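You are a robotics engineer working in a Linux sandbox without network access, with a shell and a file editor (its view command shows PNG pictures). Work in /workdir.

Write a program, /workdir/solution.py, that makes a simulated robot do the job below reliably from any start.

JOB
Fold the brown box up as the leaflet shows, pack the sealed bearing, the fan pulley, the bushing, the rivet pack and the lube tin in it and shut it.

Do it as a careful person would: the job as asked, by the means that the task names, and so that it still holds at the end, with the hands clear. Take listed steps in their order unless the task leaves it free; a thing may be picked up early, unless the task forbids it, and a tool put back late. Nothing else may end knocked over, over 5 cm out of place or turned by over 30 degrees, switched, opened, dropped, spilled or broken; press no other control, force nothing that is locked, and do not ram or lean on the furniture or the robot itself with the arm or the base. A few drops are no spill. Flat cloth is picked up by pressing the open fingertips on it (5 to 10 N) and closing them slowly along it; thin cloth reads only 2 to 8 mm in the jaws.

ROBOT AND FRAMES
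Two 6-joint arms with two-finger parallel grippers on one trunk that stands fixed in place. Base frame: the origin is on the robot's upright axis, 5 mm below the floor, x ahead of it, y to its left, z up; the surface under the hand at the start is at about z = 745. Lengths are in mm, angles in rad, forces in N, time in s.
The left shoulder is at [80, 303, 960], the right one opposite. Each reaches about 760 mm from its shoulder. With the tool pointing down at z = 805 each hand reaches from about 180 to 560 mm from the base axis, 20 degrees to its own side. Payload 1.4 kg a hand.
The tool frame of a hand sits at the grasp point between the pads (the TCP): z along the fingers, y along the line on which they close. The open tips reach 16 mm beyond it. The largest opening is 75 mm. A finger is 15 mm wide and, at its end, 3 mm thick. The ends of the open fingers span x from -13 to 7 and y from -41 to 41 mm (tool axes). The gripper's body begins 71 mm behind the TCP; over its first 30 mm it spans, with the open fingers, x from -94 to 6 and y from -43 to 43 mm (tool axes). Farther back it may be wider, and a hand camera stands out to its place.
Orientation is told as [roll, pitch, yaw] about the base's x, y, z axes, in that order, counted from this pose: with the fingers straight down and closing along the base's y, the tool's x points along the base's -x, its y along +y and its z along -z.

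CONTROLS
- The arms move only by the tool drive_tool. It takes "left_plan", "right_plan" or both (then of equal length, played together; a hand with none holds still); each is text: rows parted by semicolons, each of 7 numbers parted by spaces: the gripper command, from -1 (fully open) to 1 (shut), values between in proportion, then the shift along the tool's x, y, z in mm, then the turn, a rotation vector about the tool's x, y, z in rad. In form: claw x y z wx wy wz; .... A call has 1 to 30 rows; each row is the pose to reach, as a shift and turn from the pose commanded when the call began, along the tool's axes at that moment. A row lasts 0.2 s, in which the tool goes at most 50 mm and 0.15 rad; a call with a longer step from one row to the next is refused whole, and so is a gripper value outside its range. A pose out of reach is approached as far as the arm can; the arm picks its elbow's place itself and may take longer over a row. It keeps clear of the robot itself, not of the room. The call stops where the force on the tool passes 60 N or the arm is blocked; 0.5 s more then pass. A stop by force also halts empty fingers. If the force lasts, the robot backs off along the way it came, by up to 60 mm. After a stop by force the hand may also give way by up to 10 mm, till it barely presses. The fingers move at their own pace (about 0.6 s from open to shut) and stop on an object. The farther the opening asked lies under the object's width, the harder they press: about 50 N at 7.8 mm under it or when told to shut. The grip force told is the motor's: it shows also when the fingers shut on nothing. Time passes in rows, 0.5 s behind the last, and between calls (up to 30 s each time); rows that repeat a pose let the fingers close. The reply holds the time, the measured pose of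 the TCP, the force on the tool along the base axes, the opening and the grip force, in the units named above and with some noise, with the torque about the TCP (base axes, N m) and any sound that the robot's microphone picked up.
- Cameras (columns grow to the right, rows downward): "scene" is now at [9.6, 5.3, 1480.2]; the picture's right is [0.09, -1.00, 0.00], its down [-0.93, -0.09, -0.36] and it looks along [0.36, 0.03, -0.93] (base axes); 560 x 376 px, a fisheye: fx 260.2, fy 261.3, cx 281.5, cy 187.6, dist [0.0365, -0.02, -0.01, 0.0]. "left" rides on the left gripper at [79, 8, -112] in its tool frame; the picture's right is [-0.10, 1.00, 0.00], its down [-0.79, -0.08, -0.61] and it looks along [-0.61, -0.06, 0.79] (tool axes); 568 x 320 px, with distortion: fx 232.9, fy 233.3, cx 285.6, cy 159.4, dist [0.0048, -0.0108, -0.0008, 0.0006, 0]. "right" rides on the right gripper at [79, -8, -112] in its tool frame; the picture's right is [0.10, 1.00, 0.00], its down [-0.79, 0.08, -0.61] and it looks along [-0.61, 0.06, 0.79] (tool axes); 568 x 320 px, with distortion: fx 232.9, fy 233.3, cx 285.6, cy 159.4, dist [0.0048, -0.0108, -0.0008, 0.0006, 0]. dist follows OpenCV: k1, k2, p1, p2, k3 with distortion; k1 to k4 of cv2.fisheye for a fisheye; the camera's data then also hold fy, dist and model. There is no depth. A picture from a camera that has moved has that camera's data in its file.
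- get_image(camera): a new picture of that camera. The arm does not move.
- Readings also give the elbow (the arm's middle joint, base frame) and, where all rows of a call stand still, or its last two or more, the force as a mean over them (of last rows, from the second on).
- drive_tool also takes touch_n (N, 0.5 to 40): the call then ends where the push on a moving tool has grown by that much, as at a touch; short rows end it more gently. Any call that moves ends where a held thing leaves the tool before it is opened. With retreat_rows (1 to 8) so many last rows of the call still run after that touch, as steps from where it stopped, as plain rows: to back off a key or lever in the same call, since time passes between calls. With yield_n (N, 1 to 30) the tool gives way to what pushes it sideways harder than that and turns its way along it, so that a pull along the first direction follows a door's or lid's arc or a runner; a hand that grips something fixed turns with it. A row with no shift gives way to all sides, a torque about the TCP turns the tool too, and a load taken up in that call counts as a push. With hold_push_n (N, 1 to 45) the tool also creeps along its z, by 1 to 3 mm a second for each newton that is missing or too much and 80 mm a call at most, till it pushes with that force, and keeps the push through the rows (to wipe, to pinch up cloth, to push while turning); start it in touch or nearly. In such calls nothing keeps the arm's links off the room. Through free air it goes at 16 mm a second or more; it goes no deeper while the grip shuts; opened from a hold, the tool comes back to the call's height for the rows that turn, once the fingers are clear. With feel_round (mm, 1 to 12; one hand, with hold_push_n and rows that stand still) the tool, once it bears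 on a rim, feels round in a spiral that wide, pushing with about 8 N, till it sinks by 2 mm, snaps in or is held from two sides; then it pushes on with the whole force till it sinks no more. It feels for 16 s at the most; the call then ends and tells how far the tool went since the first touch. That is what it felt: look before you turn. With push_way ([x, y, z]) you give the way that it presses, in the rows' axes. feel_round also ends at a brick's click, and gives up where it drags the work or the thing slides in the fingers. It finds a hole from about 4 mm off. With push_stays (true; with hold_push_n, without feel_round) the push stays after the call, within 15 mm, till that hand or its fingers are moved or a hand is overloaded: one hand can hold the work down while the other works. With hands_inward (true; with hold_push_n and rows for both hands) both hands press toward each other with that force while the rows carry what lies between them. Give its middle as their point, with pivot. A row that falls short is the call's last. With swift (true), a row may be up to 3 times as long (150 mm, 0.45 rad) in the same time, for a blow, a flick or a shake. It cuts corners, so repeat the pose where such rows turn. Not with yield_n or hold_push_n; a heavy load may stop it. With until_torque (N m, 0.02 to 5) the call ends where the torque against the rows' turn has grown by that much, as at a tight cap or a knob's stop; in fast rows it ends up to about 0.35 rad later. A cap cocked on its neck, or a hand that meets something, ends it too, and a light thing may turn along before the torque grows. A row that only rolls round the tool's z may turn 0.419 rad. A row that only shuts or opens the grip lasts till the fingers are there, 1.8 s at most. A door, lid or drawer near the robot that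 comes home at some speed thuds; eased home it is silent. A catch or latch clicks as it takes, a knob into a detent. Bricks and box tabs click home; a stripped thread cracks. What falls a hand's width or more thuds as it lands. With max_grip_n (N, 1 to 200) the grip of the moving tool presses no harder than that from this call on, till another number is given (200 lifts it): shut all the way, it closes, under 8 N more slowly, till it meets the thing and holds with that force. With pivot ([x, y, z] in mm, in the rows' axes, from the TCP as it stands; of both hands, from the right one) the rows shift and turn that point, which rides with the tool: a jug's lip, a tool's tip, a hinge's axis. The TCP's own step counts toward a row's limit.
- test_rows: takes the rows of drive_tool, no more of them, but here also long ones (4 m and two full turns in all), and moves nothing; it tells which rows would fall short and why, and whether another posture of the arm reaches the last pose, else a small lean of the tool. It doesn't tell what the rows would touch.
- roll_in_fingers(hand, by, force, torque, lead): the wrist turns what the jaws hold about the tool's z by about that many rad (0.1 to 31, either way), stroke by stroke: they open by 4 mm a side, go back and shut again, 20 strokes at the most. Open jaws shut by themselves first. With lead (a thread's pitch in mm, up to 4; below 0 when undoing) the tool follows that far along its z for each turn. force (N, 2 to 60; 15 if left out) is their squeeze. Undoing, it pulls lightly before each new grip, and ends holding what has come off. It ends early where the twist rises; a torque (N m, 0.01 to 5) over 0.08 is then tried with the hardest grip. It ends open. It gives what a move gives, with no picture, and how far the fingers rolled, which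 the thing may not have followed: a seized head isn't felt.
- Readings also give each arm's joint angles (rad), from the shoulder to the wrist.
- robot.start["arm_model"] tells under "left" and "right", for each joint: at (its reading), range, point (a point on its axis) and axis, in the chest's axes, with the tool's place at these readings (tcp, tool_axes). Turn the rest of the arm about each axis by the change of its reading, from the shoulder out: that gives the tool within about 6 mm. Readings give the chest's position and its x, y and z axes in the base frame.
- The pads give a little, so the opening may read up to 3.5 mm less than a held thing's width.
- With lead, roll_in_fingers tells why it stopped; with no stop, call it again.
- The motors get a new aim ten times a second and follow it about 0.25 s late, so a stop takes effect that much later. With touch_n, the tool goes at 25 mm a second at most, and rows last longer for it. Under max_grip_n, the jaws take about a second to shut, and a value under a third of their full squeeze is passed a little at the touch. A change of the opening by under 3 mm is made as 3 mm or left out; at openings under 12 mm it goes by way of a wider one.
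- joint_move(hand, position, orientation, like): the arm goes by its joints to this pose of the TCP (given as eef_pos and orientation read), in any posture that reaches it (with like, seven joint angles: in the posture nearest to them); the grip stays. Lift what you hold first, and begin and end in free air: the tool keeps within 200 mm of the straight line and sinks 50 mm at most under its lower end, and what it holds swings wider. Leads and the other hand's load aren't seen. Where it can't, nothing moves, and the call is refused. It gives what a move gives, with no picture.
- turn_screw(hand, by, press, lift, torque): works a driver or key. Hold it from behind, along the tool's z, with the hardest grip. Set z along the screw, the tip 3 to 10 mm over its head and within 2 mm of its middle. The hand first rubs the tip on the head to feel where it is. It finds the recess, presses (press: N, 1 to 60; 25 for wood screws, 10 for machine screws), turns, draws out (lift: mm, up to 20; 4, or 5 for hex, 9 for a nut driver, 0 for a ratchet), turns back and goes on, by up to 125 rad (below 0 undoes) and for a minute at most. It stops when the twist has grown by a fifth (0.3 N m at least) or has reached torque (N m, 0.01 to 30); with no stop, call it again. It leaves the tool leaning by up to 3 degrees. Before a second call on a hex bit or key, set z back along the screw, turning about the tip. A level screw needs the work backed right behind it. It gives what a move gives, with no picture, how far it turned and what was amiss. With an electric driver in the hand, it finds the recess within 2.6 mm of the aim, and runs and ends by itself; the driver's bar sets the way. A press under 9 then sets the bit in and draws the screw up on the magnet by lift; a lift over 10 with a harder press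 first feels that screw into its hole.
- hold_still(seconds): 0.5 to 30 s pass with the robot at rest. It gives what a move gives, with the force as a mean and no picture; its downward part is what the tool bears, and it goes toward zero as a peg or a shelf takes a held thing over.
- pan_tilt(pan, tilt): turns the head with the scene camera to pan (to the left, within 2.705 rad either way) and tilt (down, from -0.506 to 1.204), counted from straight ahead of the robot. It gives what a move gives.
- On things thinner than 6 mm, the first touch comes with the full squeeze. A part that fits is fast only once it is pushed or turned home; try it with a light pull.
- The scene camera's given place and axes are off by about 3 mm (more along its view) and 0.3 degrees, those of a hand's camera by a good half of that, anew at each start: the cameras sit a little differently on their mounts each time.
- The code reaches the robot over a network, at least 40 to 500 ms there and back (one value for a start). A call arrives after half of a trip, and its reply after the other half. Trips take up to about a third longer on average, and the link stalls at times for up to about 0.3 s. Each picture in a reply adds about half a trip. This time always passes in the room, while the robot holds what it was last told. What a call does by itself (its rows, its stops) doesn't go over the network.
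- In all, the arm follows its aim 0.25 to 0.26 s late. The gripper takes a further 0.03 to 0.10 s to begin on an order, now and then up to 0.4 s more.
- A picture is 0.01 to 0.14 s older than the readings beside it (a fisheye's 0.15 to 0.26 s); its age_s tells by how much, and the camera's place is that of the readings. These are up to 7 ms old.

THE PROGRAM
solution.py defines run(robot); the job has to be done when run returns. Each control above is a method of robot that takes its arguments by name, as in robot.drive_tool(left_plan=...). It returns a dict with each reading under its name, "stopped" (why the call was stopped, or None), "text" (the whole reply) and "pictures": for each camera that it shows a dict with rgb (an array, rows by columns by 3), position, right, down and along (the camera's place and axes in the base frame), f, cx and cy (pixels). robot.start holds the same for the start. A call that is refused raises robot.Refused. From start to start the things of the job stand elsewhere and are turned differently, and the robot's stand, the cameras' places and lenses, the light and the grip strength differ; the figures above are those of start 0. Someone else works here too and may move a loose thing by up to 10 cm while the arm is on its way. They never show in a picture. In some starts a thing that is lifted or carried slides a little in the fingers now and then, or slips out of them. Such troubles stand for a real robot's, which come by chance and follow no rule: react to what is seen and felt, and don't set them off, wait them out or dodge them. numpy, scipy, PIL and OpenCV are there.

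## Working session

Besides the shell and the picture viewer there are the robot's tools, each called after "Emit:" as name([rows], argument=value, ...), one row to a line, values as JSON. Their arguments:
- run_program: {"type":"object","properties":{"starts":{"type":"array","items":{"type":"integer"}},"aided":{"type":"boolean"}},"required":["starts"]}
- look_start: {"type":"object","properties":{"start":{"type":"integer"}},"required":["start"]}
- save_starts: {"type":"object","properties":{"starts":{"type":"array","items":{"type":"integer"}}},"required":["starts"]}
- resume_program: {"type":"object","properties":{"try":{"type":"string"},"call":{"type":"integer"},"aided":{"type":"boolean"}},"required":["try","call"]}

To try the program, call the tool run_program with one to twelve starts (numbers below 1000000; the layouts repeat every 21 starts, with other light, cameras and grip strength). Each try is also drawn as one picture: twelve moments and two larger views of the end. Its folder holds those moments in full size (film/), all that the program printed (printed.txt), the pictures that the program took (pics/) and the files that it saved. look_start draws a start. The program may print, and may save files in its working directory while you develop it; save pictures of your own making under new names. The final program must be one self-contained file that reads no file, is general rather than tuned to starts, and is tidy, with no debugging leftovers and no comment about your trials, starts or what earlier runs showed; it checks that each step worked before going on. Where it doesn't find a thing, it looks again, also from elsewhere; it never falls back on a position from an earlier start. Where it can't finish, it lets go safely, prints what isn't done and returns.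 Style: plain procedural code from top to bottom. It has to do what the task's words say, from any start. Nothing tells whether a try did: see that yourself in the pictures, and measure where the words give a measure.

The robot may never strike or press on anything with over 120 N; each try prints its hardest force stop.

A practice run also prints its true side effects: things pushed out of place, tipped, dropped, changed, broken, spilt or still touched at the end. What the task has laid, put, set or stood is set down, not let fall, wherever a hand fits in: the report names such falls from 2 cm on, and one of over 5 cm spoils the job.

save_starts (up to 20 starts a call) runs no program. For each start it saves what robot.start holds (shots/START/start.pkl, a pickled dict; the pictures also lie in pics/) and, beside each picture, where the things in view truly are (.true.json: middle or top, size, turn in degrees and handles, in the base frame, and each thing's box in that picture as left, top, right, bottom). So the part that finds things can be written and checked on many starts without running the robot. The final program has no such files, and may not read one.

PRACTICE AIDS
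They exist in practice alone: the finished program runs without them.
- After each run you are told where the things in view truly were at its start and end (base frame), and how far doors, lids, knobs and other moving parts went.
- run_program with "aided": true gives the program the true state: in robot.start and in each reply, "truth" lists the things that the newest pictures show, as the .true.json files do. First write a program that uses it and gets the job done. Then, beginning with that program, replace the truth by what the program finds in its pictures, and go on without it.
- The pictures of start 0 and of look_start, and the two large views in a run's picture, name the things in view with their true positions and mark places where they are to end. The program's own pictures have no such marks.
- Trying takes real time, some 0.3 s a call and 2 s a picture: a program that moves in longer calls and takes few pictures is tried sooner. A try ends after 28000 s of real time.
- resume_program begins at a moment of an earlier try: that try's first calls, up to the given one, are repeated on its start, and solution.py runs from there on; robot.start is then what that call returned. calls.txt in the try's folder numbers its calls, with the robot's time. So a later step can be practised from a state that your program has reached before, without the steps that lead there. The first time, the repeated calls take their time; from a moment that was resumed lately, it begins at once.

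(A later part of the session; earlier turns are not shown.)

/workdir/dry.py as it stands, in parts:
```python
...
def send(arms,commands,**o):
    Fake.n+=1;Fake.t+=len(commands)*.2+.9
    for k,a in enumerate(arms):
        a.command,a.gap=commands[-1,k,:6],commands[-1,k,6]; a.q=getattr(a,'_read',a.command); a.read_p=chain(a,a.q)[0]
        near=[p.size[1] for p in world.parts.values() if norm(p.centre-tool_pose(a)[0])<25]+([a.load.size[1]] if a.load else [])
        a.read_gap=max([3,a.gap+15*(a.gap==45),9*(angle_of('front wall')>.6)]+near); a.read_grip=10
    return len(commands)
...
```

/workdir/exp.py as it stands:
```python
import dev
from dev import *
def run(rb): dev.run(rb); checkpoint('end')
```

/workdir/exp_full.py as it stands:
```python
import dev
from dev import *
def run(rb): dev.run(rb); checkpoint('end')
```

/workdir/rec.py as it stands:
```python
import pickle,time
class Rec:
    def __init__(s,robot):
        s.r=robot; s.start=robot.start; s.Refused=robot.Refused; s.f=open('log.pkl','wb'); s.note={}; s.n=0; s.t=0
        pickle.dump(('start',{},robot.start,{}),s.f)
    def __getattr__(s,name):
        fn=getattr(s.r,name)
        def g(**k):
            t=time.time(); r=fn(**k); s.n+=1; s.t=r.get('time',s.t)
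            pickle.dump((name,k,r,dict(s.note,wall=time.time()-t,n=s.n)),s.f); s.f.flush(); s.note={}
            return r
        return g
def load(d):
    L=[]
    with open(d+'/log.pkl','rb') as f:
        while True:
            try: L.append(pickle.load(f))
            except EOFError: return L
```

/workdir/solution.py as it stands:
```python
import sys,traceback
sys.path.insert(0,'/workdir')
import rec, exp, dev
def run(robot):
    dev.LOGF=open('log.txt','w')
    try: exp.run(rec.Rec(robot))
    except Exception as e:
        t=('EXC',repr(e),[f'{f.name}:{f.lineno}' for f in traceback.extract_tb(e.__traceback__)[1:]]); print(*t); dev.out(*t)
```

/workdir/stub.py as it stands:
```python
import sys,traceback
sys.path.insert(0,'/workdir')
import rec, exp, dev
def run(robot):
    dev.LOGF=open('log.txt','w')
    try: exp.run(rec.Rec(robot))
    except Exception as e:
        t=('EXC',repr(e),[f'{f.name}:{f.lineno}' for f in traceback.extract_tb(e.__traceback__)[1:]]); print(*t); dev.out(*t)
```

```bash
cd /workdir && cat src/i_work.py src/k_run.py
```

```text
# ---------------------------------------------------------------- placing the box and the hands

HOLD_GAP = 60.0
GOOD_RATING = 2.6
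PITCHES = np.arange(-20, 41, 10) * DEG


def holding(spots, press):
    """The task of pressing both fingertips on flat card, at one of these places in the box frame."""
    def keys(x, y, heading, pitch):
        point = place(box_point(x, y, CARD / 2), hand_axes(blend(EX, EY, heading), pitch),
                      fingertip(0, pitch), HOLD_GAP, -press * EZ)
        return [shifted(point, 70 * EZ), shifted(point, 0), point]

    options = [(*spot, heading, pitch) for spot, heading, pitch
               in product(spots, np.arange(0, 360, 30) * DEG, vec(-20, 15, 35) * DEG)]
    return options, keys, lambda x, y, *_: spots[x, y]


def swept_blocks(arm, points):
    return [ball for p, R, _, _ in points for ball in arm_blocks(arm, true_joints_for(arm, p, R))]


def plan_hands(task, helping, moving, parts):
    """The best rating, arm and options for a task and for the other hand's task that helps it."""
    best = 0, None, None, None
    for rating, arm, option in ranked(*task, blocks=parts, touched=card_blocks(moving), count=5):
        if not helping:
            return rating, arm, option, None
        if best[0] > rating - 0.1:
            break
        keys = task[1](*option)
        guarded = [ball for p, R, gap, force in keys
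                   for ball in guard_blocks(arm, true_joints_for(arm, p, R), gap, force)]
        blocks = parts + card_blocks(flat_panels()) + swept_blocks(arm, keys)
        for second, _, help_option in ranked(*helping, [other(arm)], blocks, guarded=guarded):
            both = max(min(rating, second) + 0.2 * (rating + second - 6), 0.01)
            if both > best[0]:
                best = both, arm, option, help_option
    return best


def pose_change(start, end):
    return np.concatenate([(end - start)[..., :2], wrap(end - start)[..., 2:]], -1)


def pose_distance(start, end):
    return norm(pose_change(start, end) * [1, 0.7, 170])


def card_on_way(poses, count):
    """Points of the card at so many stages of a slide to each of these poses."""
    stages = world.x[POSE] + np.linspace(0, pose_change(world.x[POSE], poses), count)
    origin, R = box_pose()
    points = (card_points(world.x, SLAB_POINTS[::4], SLAB_PANEL[::4]) - origin) @ R
    return points @ turn(EZ, -stages[..., 2]) + (stages * [1, 1, 0] + origin * EZ)[..., None, :]


def slide_effort():
    """What a slide costs; it is more trouble with a flat or a laden box."""
    return 3 if not upright_walls() else 1 if world.packed else 0.3


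def reachable_poses(pull):
    """The present pose and those that the box can be slid to, each with a cost that pulls toward the work pose."""
    poses = world.work_pose + vec(*product(range(-150, 121, 25), range(-320, 321, 40), np.arange(-50, 51, 10) * DEG))
    points = card_on_way(poses, 4)
    room = distance(points, fixed_blocks()).min(-1)
    overhang = (off_table(points[-1]) * (points[-1, ..., 2] < table_height() + 6)).max(-1)
    steady = np.maximum(off_table(points[-1].mean(-2)), off_table(poses) + 30) < -70
    usable = (room.min(0) > np.minimum(room[0], 20) - 2) & (room[-1] > 20) & steady
    in_way = sum((norm(points[1:, usable] - world.parts[name].centre).min((0, 2)) < 52)
                 * (20 if name in world.unmovable else 0.1) for name in loose_parts())
    efforts = slide_effort() + np.maximum(overhang[usable] - 30, 0) / 150
    poses = np.vstack([world.x[POSE], poses[usable]])
    return poses, pull * pose_distance(poses, world.work_pose) / 200 + np.r_[0, in_way + efforts]


def best_pose(tasks, rating_here, pull):
    """Where the box had best be for one hand's task or for both hands' tasks."""
    poses, costs = reachable_poses(pull)
    shapes = [(*stack([keys(*option) for option in options])[:2], vec(*[cost(*option) for option in options]))
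              for options, keys, cost in tasks]

    def in_reach(pose, arm, p, R, option_costs):
        change, origin = pose_change(poses[0], pose), box_pose()[0]
        turning = turn(EZ, change[2])
        ease = joint_ease(arm, true_joints_for(arm, (p - origin) @ turning.T + origin + change * [1, 1, 0],
                                               turning @ R))
        return ((2 + np.minimum(ease, 1) - option_costs) * (ease > 0)).max()

    hopes, best, best_value, trials = GOOD_RATING - costs, poses[0], -9, 0
    while trials < 30 and hopes.max() > best_value + 0.02:
        k = hopes.argmax()
        reach = vec(*[[in_reach(poses[k], arm, *shape) for arm in world.arms] for shape in shapes])
        bound = np.minimum(reach[0], reach[1:, ::-1].min(0, initial=3)).max()
        if bound > 0 and bound - costs[k] < hopes[k] - 0.01:
            hopes[k] = bound - costs[k]
            continue
        if bound > 0:
            move_box(poses[k])
            rating, trials = min(rating_here(), GOOD_RATING), trials + 1
            move_box(poses[0])
            if rating > 0 and rating - costs[k] > best_value \
                    and (k == 0 or ranked(*slide_task(poses[k]), touched=card_blocks(FRONT))):
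                best, best_value = poses[k], rating - costs[k]
            hopes = np.minimum(hopes, max(rating, 1.5) + pose_distance(poses, poses[k]) / 60 - costs)
        hopes[k] = -np.inf
    return best


def upright_walls():
    return [name for name in WALLS if angle_of(name) > 70 * DEG]


def slide_point(pose, option, share, held=True):
    """The jaws hold a wall, or press on the floor beside it, and have gone this share of the way to a pose."""
    wall, by_wall, lean, *posture = option
    origin, change, angle = box_pose()[0], pose_change(world.x[POSE], pose), angle_of(wall) + lean
    if by_wall:
        p, R, gap, force = crease_point(wall, posture, 0, polar(26, angle), angle - 88 * DEG,
                                        0.0 if held else 26.0 if world.packed else 50.0)
    else:
        p, R, gap, force = crease_point(wall, posture, 0, (-100, CARD / 2), 0.0, 75.0, (0, -12 * held))
    turning = turn(EZ, share * change[2])
    return origin + share * change * [1, 1, 0] + turning @ (p - origin), turning @ R, gap, force


def slide_task(pose):
    def keys(*option):
        return [shifted(slide_point(pose, option, 0, False), 55 * EZ)] \
            + [slide_point(pose, option, share) for share in (0, 0.5, 1)]

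    def cost(wall, by_wall, lean, *posture):
        loosens_tabs = world.locked and wall == "front wall"
        return crease_cost(*posture) + (lean + loosens_tabs if by_wall else 1.3)

    holds = [(wall, 1, 0) for wall in upright_walls()] + [(wall, 0, 0) for wall in WALLS if not world.packed] \
        + [(wall, 1, 24 * DEG) for wall in upright_walls() if max(map(angle_of, FRONT_EARS)) < 30 * DEG]
    return [(*hold, *posture) for hold in holds for posture in crease_options((-60, -30, 0, 30, 60))], keys, cost


def slide_box(pose):
    """Take the box to this x, y and yaw."""
    def at(share, held=True):
        return slide_point(pose, option, share, held)

    arm, option = choose("slide the box", *slide_task(pose),
                         blocks=part_blocks(*world.packed), touched=card_blocks(FRONT))
    travel(arm, shifted(at(0, False), 55 * EZ))
    look(arm)
    move(arm, shifted(at(0, False), 55 * EZ), at(0, False), step=10, free=True)
    move(arm, at(0), hold=8, max_grip_n=25)
    if option[1] and arm.read_gap < 1:
        raise Failed("the fingers missed the " + option[0])
    move(arm, *map(at, np.linspace(0, 1, 7)[1:]), step=10, hold=2, free=bool(option[1]))
    move(arm, at(1, False), hold=3)
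    move_box(world.x[POSE] + pose_change(world.x[POSE], pose))
    move(arm, shifted(arm.aim, 40 * EZ), shifted(arm.aim, 70 * EZ, 75.0), step=12)
    leave(arm)


def place_box(tasks, rating_here, pull=1.0):
    for _ in range(4):
        pose = best_pose(tasks, rating_here, pull)
        if pose_distance(world.x[POSE], pose) < 8:
            break
        log("slide", pose * [1, 1, 1 / DEG])  # DEV
        if make_room([block(point, (0, 0, 0), pad=15) for point in card_on_way(pose, 4)[1:].reshape(-1, 3)]):
            slide_box(pose)


def plan_work(what, task, helping=None, moving=()):
    """The arm and the options for a task and its helping task, with the parts that hinder them put aside."""
    unhindered, arm, option, _ = plan_hands(task, helping, moving, [])
    plan = plan_hands(task, helping, moving, part_blocks())
    if plan[0] < min(unhindered, GOOD_RATING) - 0.2:
        make_room(swept_blocks(arm, task[1](*option)))
        plan = plan_hands(task, helping, moving, part_blocks())
    if not plan[0]:
        raise Failed("the arms have no room to " + what)
    log("plan", what, plan[1].hand[0], np.round(plan[2], 1).tolist(), np.round(plan[3] or [], 1).tolist(), round(plan[0] - 2, 2))  # DEV
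    return plan[1:]


def take_places(what, task, helping=None, moving=()):
    """Place the box for a task, put the helping hand in its place and bring the other to its start."""
    place_box([task, helping] if helping else [task], lambda: plan_hands(task, helping, moving, [])[0])
    arm, option, help_option = plan_work(what, task, helping, moving)
    if helping:
        first, *others = helping[1](*help_option)
        travel(other(arm), first)
        move(other(arm), *others)
    travel(arm, task[1](*option)[0])
    look(arm)
    return arm, option


def work(arm, points, step=6.0, **options):
    """Follow a path while the holding hand leans against its sideways force."""
    path, holder = through(arm.aim, points, step), other(arm)
    p, R, gap, force = holder.aim
    leaning = [(p, R, gap, np.r_[-0.8 * point[3][:2], force[2:]]) for point in path]
    play_joints([track(arm, path), track(holder, leaning)], **options)
    arm.aim, holder.aim = path[-1], leaning[-1]


def bend(arm, points, stride=5):
    """Work along points a few at a time, and adjust their forces by how far the hand lags or leads."""
    effort = 1.0
    efforts = []  # DEV
    for first in range(0, len(points), stride):
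        work(arm, [(p, R, gap, force * np.repeat((effort, 1), 3))
                   for p, R, gap, force in points[first:first + stride]], 9)
        q = true_joints(arm)
        push = joint_loads(arm, q, arm.aim[3])[1]
        behind = push @ (true_joints_for(arm, *arm.aim[:2]) - q) / (push @ (push / STIFFNESS) + 0.02)
        efforts.append("%.1f %s" % (effort * (1 + behind), trs(world.last)))  # DEV
        effort = np.clip(effort * (1 + 0.7 * behind), 0.4, 1.8)
    log(" | ".join(efforts))  # DEV


def leave(arm):
    """Take both hands away from the box."""
    rest(arm)
    holder = other(arm)
    if not at_rest(holder):
        move(holder, shifted(holder.aim, 0), shifted(holder.aim, 70 * EZ), step=20)
        rest(holder)
    take_stock()


# ---------------------------------------------------------------- the job

def let_go():
    """Set down what a hand still holds, and take both hands out of the way."""
    for arm in sorted(world.arms, key=lambda arm: arm.read_gap):
        if not at_rest(arm):
            arm.aim, held, arm.load = here(arm), arm.load and arm.read_gap > 20, None
            if held:
                move(arm, shifted(arm.aim, (table_height() + 20 - arm.aim[0][2]) * EZ), step=5)
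            grip(arm, min(arm.read_gap + 16, 75) if held else 75, 20)
            backs = [shifted(arm.aim, 45 * EZ - length * arm.aim[1][:, 2]) for length in (20, 60, 0)]
            backs = [point for point in backs if joint_margin(arm, true_joints_for(arm, *point[:2])) > 0]
            if backs and arm.aim[0][2] < table_height() + 150:
                move(arm, backs[0])
    doubt_all()
    for arm in sorted(world.arms, key=lambda arm: -arm.read_p[2]):
        rest(arm)


def achieve(what, done, action, tries=6):
    """Repeat an action till it is seen to have worked."""
    for _ in range(tries):
        if done():
            return
        checkpoint(what)  # DEV
        try:
            action()
        except Failed as trouble:
            print("%s: %s" % (what, trouble))
            log("TROUBLE", trouble)  # DEV
            let_go()
            take_stock()
    if not done():
        raise Failed("could not " + what)


def fold(name, least, action, tries=6):
    achieve("fold the " + name, lambda: angle_of(name) > least * DEG, action, tries)


def fold_tray():
    world.work_pose[0] = 410
    sides = sorted(WALLS[:2], key=lambda name: -plan_hands(pinch_task(name, 48, 31 * DEG), None, (), [])[0])
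    for name in 2 * sides:
        fold(name, 72, lambda: fold_panel(name, 142 * DEG), 10)
    for name in FRONT_EARS:
        fold(name, 70, lambda: fold_ear(name, 147 * DEG))
    for name in ("left back ear", "right back ear"):
        fold(name, 76, lambda: fold_ear(name, (110 if angle_of(name) < 40 * DEG else 162) * DEG))


def fold_front():
    world.work_pose[0] = 435
    fold("front wall", 30, lambda: raise_front() if angle_of(*FRONT) > 10 * DEG else lift_inner_wall(), 16)
    achieve("lock the inner wall", lambda: world.locked and angle_of("front wall") > 75 * DEG, roll_hem, 9)


def fold_lid():
    for name in ("left wing", "right wing"):
        fold(name, 88, lambda: fold_panel(name, 165 * DEG))
    fold("flap", 48, lambda: fold_panel("flap", 105 * DEG))
    achieve("lift the lid", lambda: angle_of("back wall", "lid") > 14 * DEG, lift_lid)
    achieve("raise the back wall", lambda: angle_of("back wall", "lid") > 42 * DEG, raise_back)


def pack(name):
    """Take a part one move toward its place in the box, which is slid aside if it stands in the way."""
    if not plan_packing(world.parts[name])[1]:
        middle = [(box_point(0, 0, CARD / 2), heading, 0) for heading in HEADINGS]
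        place_box([grasp_task(middle, 15 * DEG, 60)], lambda: GOOD_RATING * bool(plan_packing(world.parts[name])[1]))
    action, plan = plan_packing(world.parts[name])
    if not plan:
        raise Failed("no hand gets at the " + name)
    log("pack", name, plan[0].hand[0], *[vec(*o) for o in plan[1:3]]) if action is transfer else log("drag", name, plan[0].hand[0], vec(*plan[1]))  # DEV
    action(world.parts[name], *plan)
    take_stock(check_contents=True)


def pack_parts():
    world.work_pose += vec(-10, -20 * world.front_arm.side, 20 * DEG * world.front_arm.side)
    place_for_shutting(3)
    world.tray_ready = True
    farthest_first = sorted(PARTS, key=lambda name: -norm(world.parts[name].centre - world.front_arm.shoulder))
    for name in ["bushing"] + 2 * farthest_first:
        achieve("pack the " + name, lambda: name in world.packed, lambda: pack(name), 14)


def shut_box():
    achieve("shut the lid", lambda: angle_of("back wall", "lid") > 170 * DEG, shut_lid)


def run(robot):
    begin(robot)
    steps = [("finding the things", survey), ("folding the sides and ears", fold_tray),
             ("folding the front wall", fold_front), ("folding the back wall and lid", fold_lid),
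             ("packing the parts", pack_parts), ("shutting the box", shut_box)]
    try:
        while steps:
            steps[0][1]()
            steps.pop(0)
    except (Failed, robot.Refused) as trouble:
        print("Stopped, %s. Not done: %s." % (trouble, ", ".join(name for name, _ in steps)))
        try:
            let_go()
        except (Failed, robot.Refused) as more:
            print("The hands are not fully clear:", more)
```

```bash
cd /workdir && sed -i 's/a.read_grip=10$/a.read_grip=2 if not (near) else 10/' dry.py && grep -n "read_grip" dry.py src/*.py | cut -c1-170; (timeout 550 ./py dry.py 100_start75:301 > /tmp/d1.txt 2>&1 & timeout 550 ./py dry.py 100_start94:277 > /tmp/d2.txt 2>&1; wait); cat /tmp/d1.txt /tmp/d2.txt; nproc
```

```text
dry.py:13:        a.read_gap=max([3,a.gap+15*(a.gap==45),9*(angle_of('front wall')>.6)]+near); a.read_grip=2 if not (near) else 10
src/b_arm.py:133:    arm.read_grip = reply[arm.hand + "_grip_force"]
src/j_fold.py:76:    log("  tilt", "".join(steps) + "%.1f" % height(), arm.read_grip)  # DEV
src/j_fold.py:123:        caught = arm.read_grip > 1
src/j_fold.py:140:            if name not in WALLS or arm.read_grip > 1.5:    # a side is far enough over when its ears resist
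src/j_fold.py:142:        if name in WALLS or arm.read_grip < 3:              # a wing resists only if it is pushed next to its crease
src/j_fold.py:146:    show(arm, "pinch%s, %.0f %s%d %s want %.0f" % (world.landings, anchor, "pe"[int(flat)], push, vec(first, arm.read_gap, arm.read_grip, slid), reached
src/j_fold.py:333:        if arm.read_grip > 15:                  # a grip that does not ease has to be taken anew
src/j_fold.py:344:            if arm.read_grip > 15:
100_start75:301 @410,-120,-3 r0.8 r1.0 r1.0 r0.4 l0.8 l0.1 r0.4 | r0.9 r0.8 r0.7 | @410,-240,-13 r0.6 @410,-120,-3 l0.6 l1.0 l0.3 l-0.3 | @425,-100,-23 pack:br pack:rl ^120 pack:ll ^121 pack:sr pack:fr | | calls 579 cpu 111
100_start94:277 @435,-320,-23 r0.7 r1.0 r1.0 @460,-160,-32 @510,-320,6 r0.5 r1.0 @410,-360,-13 r0.9 r1.0 | r1.0 @385,-280,-32 r0.0 r0.5 | @360,-280,-53 r0.6 @360,-360,-23 r0.8 r0.9 @360,-280,-32 l0.1 @460,-160,-3 l-0.1 | pack:br drag:rr drag:rr drag:rr drag:rr @450,-180,-23 pack:rr pack:ll ^121 pack:sr pack:fr | | calls 631 cpu 162
2
```

```bash
cd /workdir && cp stub.py solution.py && cp exp_full.py exp.py && rm -rf /tmp/src_101 && cp -r src /tmp/src_101
```

```text
(no output)
```

Emit:
run_program(starts=[75,76,81,94,82,83], aided=true)

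```text
start 75: the program ran to its end; ended at 2513 s after 1176 calls; force stops 0; side effects: none; picture: runs/101_start75/film.png
truly, at the start (base frame, mm): brown box middle [493.0, -16.0, 743.0], turned -3.0 degrees; sealed bearing middle [505.0, -449.0, 749.0], turned 55.0 degrees; brown box inside top [494.0, -14.0, 744.0], turned -3.0 degrees; fan pulley middle [439.0, -295.0, 751.0], turned -106.0 degrees; bushing middle [341.0, -214.0, 750.0], turned -82.0 degrees; rivet pack middle [702.0, 296.0, 752.0], turned -25.0 degrees; lube tin middle [451.0, 383.0, 751.0], turned 164.0 degrees; brown box left front ear middle [362.0, -126.0, 743.0], turned to -0.0 degrees (shut 90.0, open 0.0); brown box left back ear middle [375.0, 106.0, 743.0], turned to 0.0 degrees (shut 90.0, open 0.0); brown box left side middle [368.0, -9.0, 743.0], turned to 0.0 degrees (shut 90.0, open 0.0); brown box inner wall middle [484.0, -186.0, 743.0], turned to 0.0 degrees (shut 90.0, open 0.0); brown box wall top middle [485.0, -159.0, 743.0], turned to -0.0 degrees (shut 90.0, open 0.0); brown box front wall middle [487.0, -131.0, 743.0], turned to -0.0 degrees (shut 90.0, open 0.0); brown box left lid wing middle [391.0, 220.0, 743.0], turned to 0.0 degrees (shut 90.0, open 0.0); brown box back wall middle [500.0, 100.0, 743.0], turned to -0.0 degrees (shut 90.0, open 0.0); brown box lid middle [506.0, 210.0, 743.0], turned to 0.0 degrees (shut 90.0, open 0.0)
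truly, at the end (base frame, mm): brown box wall top middle [396.0, -186.0, 791.0], turned to 80.4 degrees (shut 90.0, open 0.0); brown box front wall middle [395.0, -189.0, 767.0], turned to 89.5 degrees (shut 90.0, open 0.0); brown box inner wall middle [397.0, -182.0, 768.0], turned to 98.6 degrees (shut 90.0, open 0.0); brown box left side middle [334.0, -67.0, 767.0], turned to 90.8 degrees (shut 90.0, open 0.0); brown box left lid wing middle [342.0, -65.0, 769.0], turned to 100.3 degrees (shut 90.0, open 0.0); brown box lid middle [431.0, -97.0, 788.0], turned to 94.5 degrees (shut 90.0, open 0.0); brown box right side middle [523.0, -140.0, 767.0], turned to 90.0 degrees (shut 90.0, open 0.0); brown box left back ear middle [391.0, 6.0, 766.0], turned to 89.5 degrees (shut 90.0, open 0.0); brown box back wall middle [462.0, -17.0, 767.0], turned to 87.6 degrees (shut 90.0, open 0.0)
truly, parts that move: brown box left front ear turns from 90 (shut) to 0 (open) degrees: -0 at the start, -48.6 to 140.7 on the way, 89.6 at the end; brown box left back ear turns from 90 (shut) to 0 (open) degrees: 0 at the start, -48.6 to 153.2 on the way, 89.5 at the end; brown box left side turns from 90 (shut) to 0 (open) degrees: 0 at the start, 0 to 151.8 on the way, 90.8 at the end; brown box inner wall turns from 90 (shut) to 0 (open) degrees: 0 at the start, -0.5 to 125.2 on the way, 98.6 at the end; brown box wall top turns from 90 (shut) to 0 (open) degrees: -0 at the start, -1.5 to 82.5 on the way, 80.4 at the end; brown box front wall turns from 90 (shut) to 0 (open) degrees: -0 at the start, -2.1 to 92.8 on the way, 89.5 at the end; brown box left lid wing turns from 90 (shut) to 0 (open) degrees: 0 at the start, 0 to 169.1 on the way, 100.3 at the end; brown box back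 wall turns from 90 (shut) to 0 (open) degrees: -0 at the start, -1 to 90.6 on the way, 87.6 at the end

start 76: the program ran to its end; ended at 1910 s after 964 calls; force stops 0; side effects: none; picture: runs/101_start76/film.png
truly, at the start (base frame, mm): brown box middle [424.0, 81.0, 747.0], turned 13.0 degrees; sealed bearing middle [429.0, -274.0, 754.0], turned 116.0 degrees; brown box inside top [424.0, 82.0, 749.0], turned 13.0 degrees; fan pulley middle [691.0, -50.0, 756.0], turned -35.0 degrees; bushing middle [345.0, -177.0, 755.0], turned 152.0 degrees; rivet pack middle [336.0, 585.0, 757.0], turned 56.0 degrees; lube tin middle [485.0, 499.0, 756.0], turned 153.0 degrees; brown box lid flap middle [351.0, 405.0, 747.0], turned to 0.0 degrees (shut 90.0, open 0.0); brown box lid middle [374.0, 301.0, 747.0], turned to 0.0 degrees (shut 90.0, open 0.0); brown box left lid wing middle [261.0, 279.0, 747.0], turned to 0.0 degrees (shut 90.0, open 0.0); brown box right lid wing middle [486.0, 330.0, 747.0], turned to 0.0 degrees (shut 90.0, open 0.0); brown box left front ear middle [328.0, -61.0, 747.0], turned to -0.0 degrees (shut 90.0, open 0.0); brown box inner wall middle [462.0, -85.0, 747.0], turned to 0.0 degrees (shut 90.0, open 0.0); brown box wall top middle [456.0, -59.0, 747.0], turned to -0.0 degrees (shut 90.0, open 0.0)
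truly, at the end (base frame, mm): brown box wall top middle [390.0, -186.0, 796.0], turned to 78.6 degrees (shut 90.0, open 0.0); brown box front wall middle [388.0, -189.0, 771.0], turned to 89.5 degrees (shut 90.0, open 0.0); brown box inner wall middle [391.0, -183.0, 773.0], turned to 100.4 degrees (shut 90.0, open 0.0); brown box left side middle [330.0, -66.0, 771.0], turned to 89.9 degrees (shut 90.0, open 0.0); brown box left lid wing middle [337.0, -64.0, 773.0], turned to 95.1 degrees (shut 90.0, open 0.0); brown box lid middle [426.0, -98.0, 792.0], turned to 94.6 degrees (shut 90.0, open 0.0); brown box left back ear middle [388.0, 6.0, 771.0], turned to 89.4 degrees (shut 90.0, open 0.0); brown box right side middle [517.0, -143.0, 771.0], turned to 90.3 degrees (shut 90.0, open 0.0); brown box back wall middle [459.0, -19.0, 771.0], turned to 87.5 degrees (shut 90.0, open 0.0)
truly, parts that move: brown box lid flap turns from 90 (shut) to 0 (open) degrees: 0 at the start, 0 to 107.9 on the way, 85.1 at the end; brown box lid turns from 90 (shut) to 0 (open) degrees: 0 at the start, -3.7 to 94.6 on the way, 94.6 at the end; brown box left lid wing turns from 90 (shut) to 0 (open) degrees: 0 at the start, 0 to 162.5 on the way, 95.1 at the end; brown box right lid wing turns from 90 (shut) to 0 (open) degrees: 0 at the start, 0 to 165.5 on the way, 97.1 at the end; brown box left front ear turns from 90 (shut) to 0 (open) degrees: -0 at the start, -7.4 to 139.5 on the way, 89.6 at the end; brown box inner wall turns from 90 (shut) to 0 (open) degrees: 0 at the start, -0.5 to 125.1 on the way, 100.4 at the end; brown box wall top turns from 90 (shut) to 0 (open) degrees: -0 at the start, -0.2 to 80.5 on the way, 78.6 at the end; brown box left back ear turns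 from 90 (shut) to 0 (open) degrees: 0 at the start, -7.4 to 153.8 on the way, 89.4 at the end

start 81: the program ran to its end; ended at 1786 s after 890 calls; force stops 0; side effects: none; picture: runs/101_start81/film.png
truly, at the start (base frame, mm): brown box middle [380.0, -100.0, 742.0], turned 5.0 degrees; sealed bearing middle [631.0, -260.0, 748.0], turned 115.0 degrees; brown box inside top [380.0, -98.0, 743.0], turned 5.0 degrees; fan pulley middle [410.0, -363.0, 751.0], turned 34.0 degrees; bushing middle [295.0, -346.0, 749.0], turned -121.0 degrees; rivet pack middle [462.0, 314.0, 750.0], turned -128.0 degrees; lube tin middle [443.0, 445.0, 750.0], turned -180.0 degrees; brown box wall top middle [393.0, -243.0, 742.0], turned to -0.0 degrees (shut 90.0, open 0.0); brown box inner wall middle [395.0, -270.0, 742.0], turned to 0.0 degrees (shut 90.0, open 0.0); brown box front wall middle [390.0, -216.0, 742.0], turned to -0.0 degrees (shut 90.0, open 0.0); brown box left front ear middle [265.0, -228.0, 742.0], turned to -0.0 degrees (shut 90.0, open 0.0); brown box left side middle [255.0, -111.0, 742.0], turned to 0.0 degrees (shut 90.0, open 0.0); brown box right front ear middle [515.0, -207.0, 742.0], turned to -0.0 degrees (shut 90.0, open 0.0); brown box right side middle [506.0, -90.0, 742.0], turned to 0.0 degrees (shut 90.0, open 0.0); brown box lid flap middle [352.0, 231.0, 742.0], turned to 0.0 degrees (shut 90.0, open 0.0); brown box back wall middle [371.0, 15.0, 742.0], turned to -0.0 degrees (shut 90.0, open 0.0)
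truly, at the end (base frame, mm): brown box wall top middle [399.0, -180.0, 790.0], turned to 82.7 degrees (shut 90.0, open 0.0); brown box front wall middle [397.0, -183.0, 766.0], turned to 89.5 degrees (shut 90.0, open 0.0); brown box lid flap middle [402.0, -173.0, 770.0], turned to 87.1 degrees (shut 90.0, open 0.0); brown box left side middle [338.0, -60.0, 766.0], turned to 89.5 degrees (shut 90.0, open 0.0); brown box left lid wing middle [346.0, -59.0, 771.0], turned to 98.6 degrees (shut 90.0, open 0.0); brown box lid middle [435.0, -92.0, 790.0], turned to 92.5 degrees (shut 90.0, open 0.0); brown box right side middle [526.0, -137.0, 766.0], turned to 90.7 degrees (shut 90.0, open 0.0); brown box left back ear middle [397.0, 12.0, 766.0], turned to 89.4 degrees (shut 90.0, open 0.0); brown box back wall middle [467.0, -13.0, 766.0], turned to 87.5 degrees (shut 90.0, open 0.0)
truly, parts that move: brown box wall top turns from 90 (shut) to 0 (open) degrees: -0 at the start, -0.2 to 83.4 on the way, 82.7 at the end; brown box inner wall turns from 90 (shut) to 0 (open) degrees: 0 at the start, -0.4 to 123.4 on the way, 98.9 at the end; brown box front wall turns from 90 (shut) to 0 (open) degrees: -0 at the start, -4.7 to 90.7 on the way, 89.5 at the end; brown box left front ear turns from 90 (shut) to 0 (open) degrees: -0 at the start, -11.2 to 133.7 on the way, 89.6 at the end; brown box left side turns from 90 (shut) to 0 (open) degrees: 0 at the start, 0 to 139.9 on the way, 89.5 at the end; brown box right front ear turns from 90 (shut) to 0 (open) degrees: -0 at the start, -1 to 145.5 on the way, 89.6 at the end; brown box right side turns from 90 (shut) to 0 (open) degrees: 0 at the start, 0 to 134.7 on the way, 90.7 at the end; brown box lid flap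 turns from 90 (shut) to 0 (open) degrees: 0 at the start, 0 to 130 on the way, 87.1 at the end

start 94: the program ran to its end; ended at 2768 s after 1350 calls; force stops 0; side effects: none; picture: runs/101_start94/film.png
truly, at the start (base frame, mm): brown box middle [435.0, -360.0, 749.0], turned -17.0 degrees; sealed bearing middle [453.0, -648.0, 755.0], turned 94.0 degrees; brown box inside top [436.0, -358.0, 751.0], turned -17.0 degrees; fan pulley middle [166.0, -566.0, 759.0], turned 131.0 degrees; bushing middle [131.0, -488.0, 756.0], turned -67.0 degrees; rivet pack middle [706.0, -101.0, 758.0], turned 49.0 degrees; lube tin middle [604.0, 75.0, 758.0], turned 180.0 degrees; brown box left front ear middle [281.0, -435.0, 749.0], turned to -0.0 degrees (shut 90.0, open 0.0); brown box inner wall middle [385.0, -522.0, 749.0], turned to 0.0 degrees (shut 90.0, open 0.0); brown box wall top middle [393.0, -497.0, 749.0], turned to -0.0 degrees (shut 90.0, open 0.0); brown box front wall middle [401.0, -470.0, 749.0], turned to -0.0 degrees (shut 90.0, open 0.0); brown box left side middle [315.0, -322.0, 749.0], turned to 0.0 degrees (shut 90.0, open 0.0); brown box right front ear middle [520.0, -509.0, 749.0], turned to -0.0 degrees (shut 90.0, open 0.0)
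truly, at the end (base frame, mm): brown box middle [434.0, -293.0, 749.0], turned 3.0 degrees; sealed bearing middle [466.0, -227.0, 758.0], turned -122.0 degrees; brown box inside top [434.0, -291.0, 751.0], turned 3.0 degrees; fan pulley middle [475.0, -282.0, 762.0], turned 56.0 degrees; bushing middle [421.0, -223.0, 759.0], turned -161.0 degrees; rivet pack middle [388.0, -276.0, 761.0], turned 25.0 degrees; lube tin middle [379.0, -231.0, 761.0], turned 150.0 degrees; brown box left lid wing middle [336.0, -223.0, 866.0], turned to 97.7 degrees (shut 90.0, open 0.0); brown box left side middle [333.0, -297.0, 773.0], turned to 90.3 degrees (shut 90.0, open 0.0); brown box lid flap middle [432.0, -248.0, 947.0], turned to 80.2 degrees (shut 90.0, open 0.0); brown box left back ear middle [356.0, -207.0, 773.0], turned to 88.6 degrees (shut 90.0, open 0.0); brown box lid middle [430.0, -200.0, 869.0], turned to 56.9 degrees (shut 90.0, open 0.0); brown box wall top middle [438.0, -381.0, 798.0], turned to 79.4 degrees (shut 90.0, open 0.0); brown box inner wall middle [438.0, -377.0, 775.0], turned to 99.6 degrees (shut 90.0, open 0.0); brown box front wall middle [438.0, -384.0, 773.0], turned to 89.5 degrees (shut 90.0, open 0.0); brown box back wall middle [429.0, -186.0, 768.0], turned to 52.4 degrees (shut 90.0, open 0.0)
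truly, parts that move: brown box left front ear turns from 90 (shut) to 0 (open) degrees: -0 at the start, -1.4 to 139.3 on the way, 89.6 at the end; brown box inner wall turns from 90 (shut) to 0 (open) degrees: 0 at the start, -0.4 to 118.9 on the way, 99.6 at the end; brown box wall top turns from 90 (shut) to 0 (open) degrees: -0 at the start, -1.8 to 81.3 on the way, 79.4 at the end; brown box front wall turns from 90 (shut) to 0 (open) degrees: -0 at the start, -0.1 to 91 on the way, 89.5 at the end; brown box left side turns from 90 (shut) to 0 (open) degrees: 0 at the start, 0 to 140.8 on the way, 90.3 at the end; brown box right front ear turns from 90 (shut) to 0 (open) degrees: -0 at the start, -11.7 to 140.5 on the way, 89.6 at the end; brown box left back ear turns from 90 (shut) to 0 (open) degrees: 0 at the start, -13 to 156.6 on the way, 88.6 at the end; brown box back wall turns from 90 (shut) to 0 (open) degrees: -0 at the start, -0.7 to 90.6 on the way, 52.4 at the end
pack the bushing: the jaws did not get the bushing
pack the bushing: the jaws did not get the bushing
pack the bushing: the jaws did not get the bushing
Stopped, could not shut the lid. Not done: shutting the box.

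start 82: the program ran to its end; ended at 2351 s after 1075 calls; force stops 1, the hardest at 60 N; side effects: none; picture: runs/101_start82/film.png
truly, at the start (base frame, mm): brown box middle [439.0, -212.0, 748.0], turned -27.0 degrees; sealed bearing middle [541.0, -434.0, 754.0], turned -27.0 degrees; brown box inside top [440.0, -211.0, 750.0], turned -27.0 degrees; fan pulley middle [380.0, -564.0, 758.0], turned 79.0 degrees; bushing middle [521.0, -621.0, 755.0], turned -33.0 degrees; rivet pack middle [758.0, 159.0, 757.0], turned -114.0 degrees; lube tin middle [446.0, 171.0, 757.0], turned -123.0 degrees; brown box left back ear middle [380.0, -52.0, 748.0], turned to 0.0 degrees (shut 90.0, open 0.0); brown box left side middle [327.0, -155.0, 748.0], turned to 0.0 degrees (shut 90.0, open 0.0); brown box inner wall middle [361.0, -363.0, 748.0], turned to 0.0 degrees (shut 90.0, open 0.0); brown box wall top middle [374.0, -339.0, 748.0], turned to -0.0 degrees (shut 90.0, open 0.0); brown box front wall middle [386.0, -315.0, 748.0], turned to -0.0 degrees (shut 90.0, open 0.0); brown box left lid wing middle [441.0, 45.0, 748.0], turned to 0.0 degrees (shut 90.0, open 0.0); brown box left front ear middle [274.0, -259.0, 748.0], turned to -0.0 degrees (shut 90.0, open 0.0); brown box right front ear middle [497.0, -374.0, 748.0], turned to -0.0 degrees (shut 90.0, open 0.0); brown box back wall middle [492.0, -109.0, 748.0], turned to -0.0 degrees (shut 90.0, open 0.0)
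truly, at the end (base frame, mm): brown box wall top middle [387.0, -182.0, 797.0], turned to 78.4 degrees (shut 90.0, open 0.0); brown box front wall middle [385.0, -185.0, 772.0], turned to 89.5 degrees (shut 90.0, open 0.0); brown box inner wall middle [388.0, -179.0, 774.0], turned to 100.5 degrees (shut 90.0, open 0.0); brown box left side middle [328.0, -61.0, 772.0], turned to 90.2 degrees (shut 90.0, open 0.0); brown box left lid wing middle [336.0, -60.0, 774.0], turned to 98.9 degrees (shut 90.0, open 0.0); brown box lid middle [424.0, -95.0, 793.0], turned to 94.3 degrees (shut 90.0, open 0.0); brown box left back ear middle [387.0, 9.0, 772.0], turned to 90.0 degrees (shut 90.0, open 0.0); brown box right side middle [515.0, -141.0, 772.0], turned to 89.5 degrees (shut 90.0, open 0.0)
truly, parts that move: brown box left back ear turns from 90 (shut) to 0 (open) degrees: 0 at the start, -7.4 to 152.2 on the way, 90 at the end; brown box left side turns from 90 (shut) to 0 (open) degrees: 0 at the start, 0 to 138.1 on the way, 90.2 at the end; brown box inner wall turns from 90 (shut) to 0 (open) degrees: 0 at the start, -0.5 to 122 on the way, 100.5 at the end; brown box wall top turns from 90 (shut) to 0 (open) degrees: -0 at the start, -1.4 to 80.1 on the way, 78.4 at the end; brown box front wall turns from 90 (shut) to 0 (open) degrees: -0 at the start, -0.2 to 90.7 on the way, 89.5 at the end; brown box left lid wing turns from 90 (shut) to 0 (open) degrees: 0 at the start, 0 to 167.8 on the way, 98.9 at the end; brown box left front ear turns from 90 (shut) to 0 (open) degrees: -0 at the start, -0.8 to 136.4 on the way, 89.6 at the end; brown box right front ear turns from 90 (shut) to 0 (open) degrees: -0 at the start, -10.7 to 142.1 on the way, 89.6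 at the end
fold the left side: a move was cut short: stopped in row 21 (right hand): the force on the tool passed its limit at 60 N (the readings are from after the stop); the commanded pose is now the measured one

start 83: the program ran to its end; ended at 1828 s after 903 calls; force stops 0; side effects: none; picture: runs/101_start83/film.png
truly, at the start (base frame, mm): brown box middle [446.0, -77.0, 733.0], turned -16.0 degrees; sealed bearing middle [590.0, -348.0, 739.0], turned 0.0 degrees; brown box inside top [447.0, -75.0, 734.0], turned -16.0 degrees; fan pulley middle [488.0, -402.0, 741.0], turned 29.0 degrees; bushing middle [575.0, -461.0, 739.0], turned 166.0 degrees; rivet pack middle [637.0, 283.0, 742.0], turned -73.0 degrees; lube tin middle [743.0, 182.0, 741.0], turned -9.0 degrees; brown box lid flap middle [537.0, 243.0, 733.0], turned to 0.0 degrees (shut 90.0, open 0.0); brown box left lid wing middle [397.0, 175.0, 733.0], turned to 0.0 degrees (shut 90.0, open 0.0); brown box lid middle [508.0, 141.0, 733.0], turned to 0.0 degrees (shut 90.0, open 0.0); brown box inner wall middle [400.0, -240.0, 733.0], turned to 0.0 degrees (shut 90.0, open 0.0); brown box wall top middle [407.0, -215.0, 733.0], turned to -0.0 degrees (shut 90.0, open 0.0)
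truly, at the end (base frame, mm): brown box inside top [420.0, -105.0, 734.0], turned -21.0 degrees; brown box wall top middle [387.0, -189.0, 781.0], turned to 80.4 degrees (shut 90.0, open 0.0); brown box front wall middle [386.0, -192.0, 757.0], turned to 89.5 degrees (shut 90.0, open 0.0); brown box inner wall middle [388.0, -186.0, 758.0], turned to 98.6 degrees (shut 90.0, open 0.0); brown box left side middle [325.0, -70.0, 757.0], turned to 90.5 degrees (shut 90.0, open 0.0); brown box left lid wing middle [333.0, -68.0, 759.0], turned to 96.9 degrees (shut 90.0, open 0.0); brown box lid middle [422.0, -100.0, 777.0], turned to 94.5 degrees (shut 90.0, open 0.0); brown box right side middle [514.0, -144.0, 757.0], turned to 89.6 degrees (shut 90.0, open 0.0); brown box left back ear middle [383.0, 2.0, 756.0], turned to 91.3 degrees (shut 90.0, open 0.0); brown box back wall middle [453.0, -21.0, 757.0], turned to 87.7 degrees (shut 90.0, open 0.0)
truly, parts that move: brown box lid flap turns from 90 (shut) to 0 (open) degrees: 0 at the start, 0 to 111.2 on the way, 85.2 at the end; brown box left lid wing turns from 90 (shut) to 0 (open) degrees: 0 at the start, 0 to 165.6 on the way, 96.9 at the end; brown box lid turns from 90 (shut) to 0 (open) degrees: 0 at the start, -1 to 94.5 on the way, 94.5 at the end; brown box inner wall turns from 90 (shut) to 0 (open) degrees: 0 at the start, -0.4 to 122.8 on the way, 98.6 at the end; brown box wall top turns from 90 (shut) to 0 (open) degrees: -0 at the start, -0.1 to 80.7 on the way, 80.4 at the end; brown box left back ear turns from 90 (shut) to 0 (open) degrees: 0 at the start, -15.8 to 156.7 on the way, 91.3 at the end; brown box left side turns from 90 (shut) to 0 (open) degrees: 0 at the start, 0 to 141.8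 on the way, 90.5 at the end; brown box left front ear turns from 90 (shut) to 0 (open) degrees: -0 at the start, -15.8 to 139.7 on the way, 89.6 at the end
pack the rivet pack: a move was cut short: stopped in row 24 (left hand): the held thing left the tool; the commanded pose is now the measured one
```

```bash
cd /workdir; cat brief.py | head -30; ./py brief.py 101_start94 | cut -c1-260 | head -80
```

```text
"""brief.py RUN: one compact line per start"""
import sys,glob,re
for d in sorted(sum([glob.glob(f'runs/{a}*') for a in sys.argv[1:]],[])):
    o=[];last=None;n=0
    for l in open(d+'/log.txt'):
        w=l.split()
        if not w: continue
        if w[0]=='pinch': n+=1
        if w[0]=='##':
            if n: o.append('x%d'%n); n=0
            k=''.join(x[0] for x in w[2:-1] if x!='the'); o.append((k if k!=last else '+')+w[1]); last=k
        elif w[0]=='slide': o.append('@')
        elif w[0]=='park': o.append('park')
        elif w[0]=='hook': o.append('hook')
        elif w[0] in('POOR','UNPACKED'): o.append(w[0])
        elif w[0]=='carry' and float(w[1])>100: o.append('^%d'%float(w[1]))
        elif w[0]=='CUT': o.append('CUT:'+(re.findall("left the tool|body|other arm|blocked|force|out of reach",l) or ['?'])[-1].split()[-1])
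        elif w[0] in('TROUBLE','EXC'): t='!'+' '.join(w[1:])[:34]+'!'; o+=[t] if t not in o[-3:] else ['!']
    print(d[5:],*o)
101_start94 frs57 x3 +104 x4 fls149 @ x2 +200 @ x6 flfe300 frfe319 flbe338 @ @ +368 frbe386 @ +416 ffw434 CUT:tool x1 +467 @ liw504 CUT:tool flw532 @ x4 frw615 @ x4 ff681 x3 ll717 @ +749 @ +781 rbw801 pb817 CUT:body CUT:body CUT:body CUT:body CUT:body CUT:body
```

View /workdir/runs/101_start94/film.png

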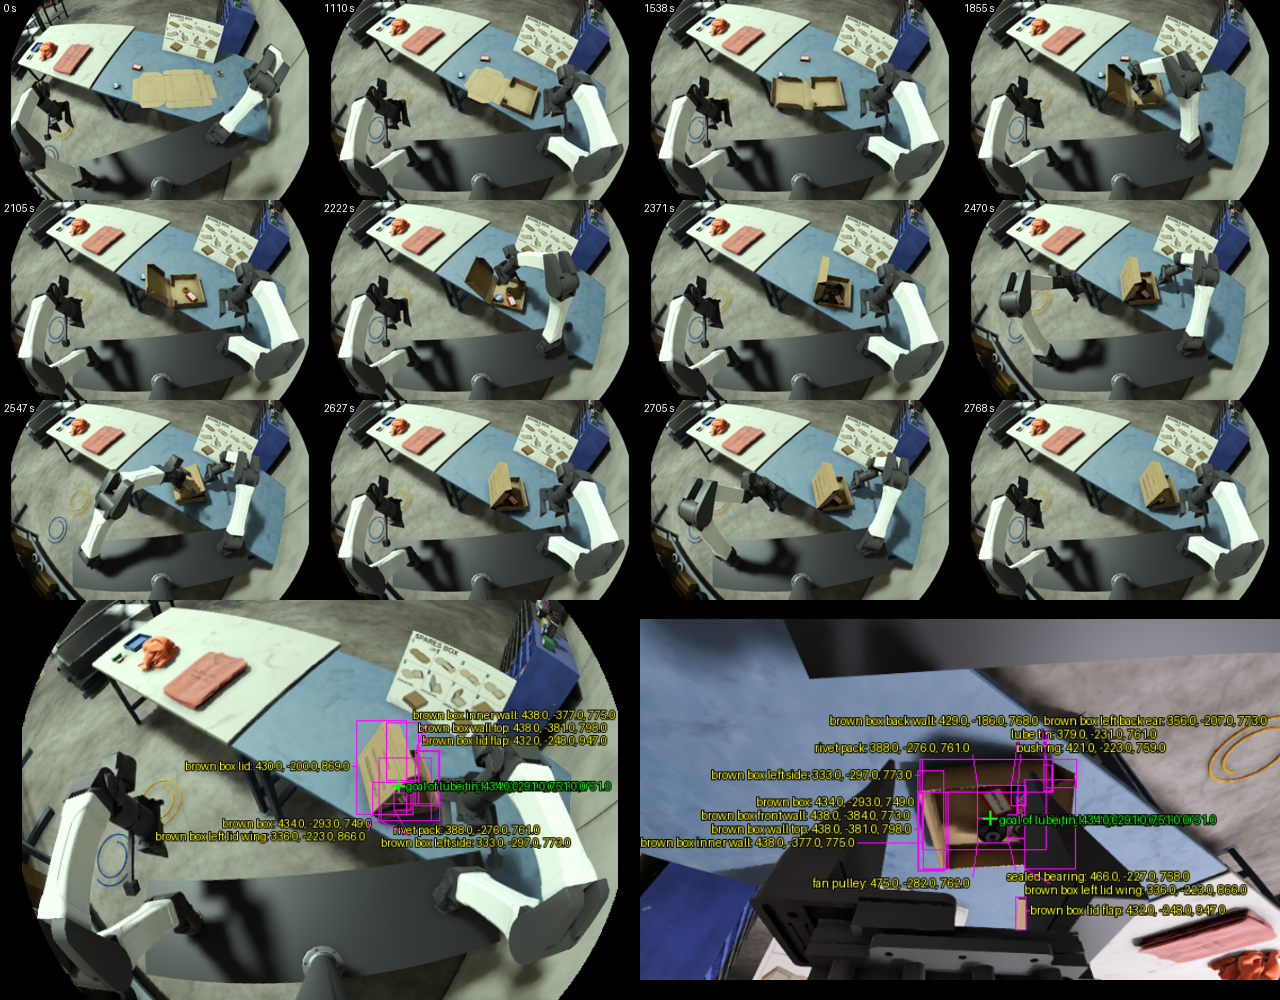

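```bash
cd /workdir && ./py brief.py 101 | cut -c1-900; grep -n "^## " runs/101_start94/log.txt | tail -22
```

```text
101_start75 fls47 x6 frs166 @ park park x2 +273 x2 +337 @ x3 +408 x3 flfe441 @ frfe472 POOR flbe491 +509 frbe527 @ +557 @ ffw587 CUT:tool x1 +624 x1 +660 liw685 flw710 @ x1 +752 @ x4 frw830 @ x4 ff907 x3 ll952 @ rbw984 @ pb1012 prp1038 ^120 plt1066 psb1092 pfp1115 sl1138 CUT:tool e1176
101_start76 fls50 x8 +151 x1 frs168 @ park park x6 flfe290 frfe309 flbe328 +346 frbe364 +382 ffw400 CUT:tool x1 +459 liw484 flw509 x5 frw584 @ x5 ff659 x3 ll705 +725 +745 rbw765 @ pb793 prp817 plt842 pfp869 hook +877 psb900 sl923 CUT:tool CUT:tool e964
101_start81 frs50 x6 fls117 @ park x7 flfe251 frfe270 flbe289 +307 frbe325 @ +355 ffw373 x1 +401 liw424 flw448 POOR x4 frw509 x4 ff569 x3 ll617 +637 +657 rbw677 @ @ pb717 prp741 plt766 psb792 pfp815 sl838 CUT:tool e890
101_start82 fls55 CUT:force !a move was cut short: stopped in r! x2 +126 x5 frs195 @ park x6 flfe303 @ frfe334 flbe353 +371 frbe389 +407 ffw425 x1 +452 CUT:tool x1 +480 liw505 @ CUT:tool flw545 @ x4 frw653 @ x5 ff748 x4 ll829 +849 rbw869 @ pb897 prp920 hook +928 hook +936 ^121 plt962 psb988 pfp1011 sl1037 CUT:tool e1075
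101_start83 fls47 x6 frs154 @ x2 +204 x4 flfe248 frfe267 flbe286 +304 frbe322 +340 ffw358 x1 +387 liw410 @ flw447 x5 frw535 @ x4 ff605 x3 ll650 @ rbw682 @ pb710 plt733 hook +741 ^121 prp767 hook +776 CUT:tool !a move was cut short: stopped in r! +794 psb819 pfp842 sl865 CUT:tool e903
101_start94 frs57 x3 +104 x4 fls149 @ x2 +200 @ x6 flfe300 frfe319 flbe338 @ @ +368 frbe386 @ +416 ffw434 CUT:tool x1 +467 @ liw504 CUT:tool flw532 @ x4 frw615 @ x4 ff681 x3 ll717 @ +749 @ +781 rbw801 pb817 CUT:body CUT:body CUT:body CUT:body CUT:body CUT:body !the jaws did not get the bushing! +840 CUT:body CUT:body CUT:body CUT:body CUT:body CUT:body !the jaws did not get the bushing! +863 CUT:body CUT:body CUT:body CUT:body CUT:body CUT:body !the jaws did not get the bushing! +886 CUT:body CUT:body prp912 hook +921 hook +930 hook +938 hook +946 hook +954 hook +963 plt987 hook +996 @ ^171 psb1037 pfp1061 sl1086 CUT:tool +1143 @ +1190 +1226 +1264 @ +1312 e1350
188:## 817 pack the bushing t1705
205:## 840 pack the bushing t1745
221:## 863 pack the bushing t1783
237:## 886 pack the bushing t1821
252:## 912 pack the rivet pack t1869
258:## 921 pack the rivet pack t1898
264:## 930 pack the rivet pack t1928
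268:## 938 pack the rivet pack t1956
273:## 946 pack the rivet pack t1983
277:## 954 pack the rivet pack t2010
282:## 963 pack the rivet pack t2037
293:## 987 pack the lube tin t2079
298:## 996 pack the lube tin t2105
314:## 1037 pack the sealed bearing t2200
328:## 1061 pack the fan pulley t2234
341:## 1086 shut the lid t2275
380:## 1143 shut the lid t2370
401:## 1190 shut the lid t2460
420:## 1226 shut the lid t2529
441:## 1264 shut the lid t2602
463:## 1312 shut the lid t2694
484:## 1350 end t2767
```

```bash
cd /workdir && grep -n "def lid_state" -A22 dev.py; grep -n "def trs" -A12 dev.py
```

```text
123:def lid_state(front,back,option=None):
124-    t={x['name']:x for x in world.last.get('truth',[])}
125-    if 'brown box' not in t: return
126-    b=t['brown box']; R=turn(EZ,b['yaw']*DEG); c=np.array(b['centre']); I=lambda v:','.join('%.0f'%x for x in v)
127-    c=c+_est.get('e',np.zeros(3))[:3]
128-    f=sorted([((tool_point(front,vec(7,s*front.read_gap/2,16))-c)@R)[1:].tolist() for s in(-1,1)])
129-    out('  ',option,'f',*map(I,f),'F',I((world.last[front.hand+'_contact_force']@R)[1:]),'| b',I(((tool_point(back,vec(-6,0,-4))-c)@R)),'F',I((world.last[back.hand+'_contact_force']@R)[1:]),'| slid %.0f'%((box_pose()[0]-c)@R)[1],*['%s%.0f'%(k,v) for k,v in sorted(tr(world.last).items()) if k in('B','Lid','Fl')])
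14:def trs(r,all=False):
15-    o=[]
16-    for k,v in sorted(tr(r).items()):
17-        v=tuple(int(a) for a in v) if k=='box' else round(v)
18-        if all or np.abs(np.subtract(_seen.get(k,0),v)).max()>(2 if k=='box' else 1): o.append(f'{k}={v}'.replace(' ','')); _seen[k]=v
19-    return ' '.join(o)
20-LOGF=None
21-def out(*a):
22-    t=' '.join(' '.join(str(v).split()).replace('[ ','[').replace(', ',',') for v in a)
23-    if LOGF: LOGF.write(t+'\n'); LOGF.flush()
24-    else: print(t)
25-log=lambda *a:out(*[np.array(v) if isinstance(v,list) and v and isinstance(v[0],np.floating) else v for v in a])
26-def show(a,tag='',t=vec(7,0,16)):
```

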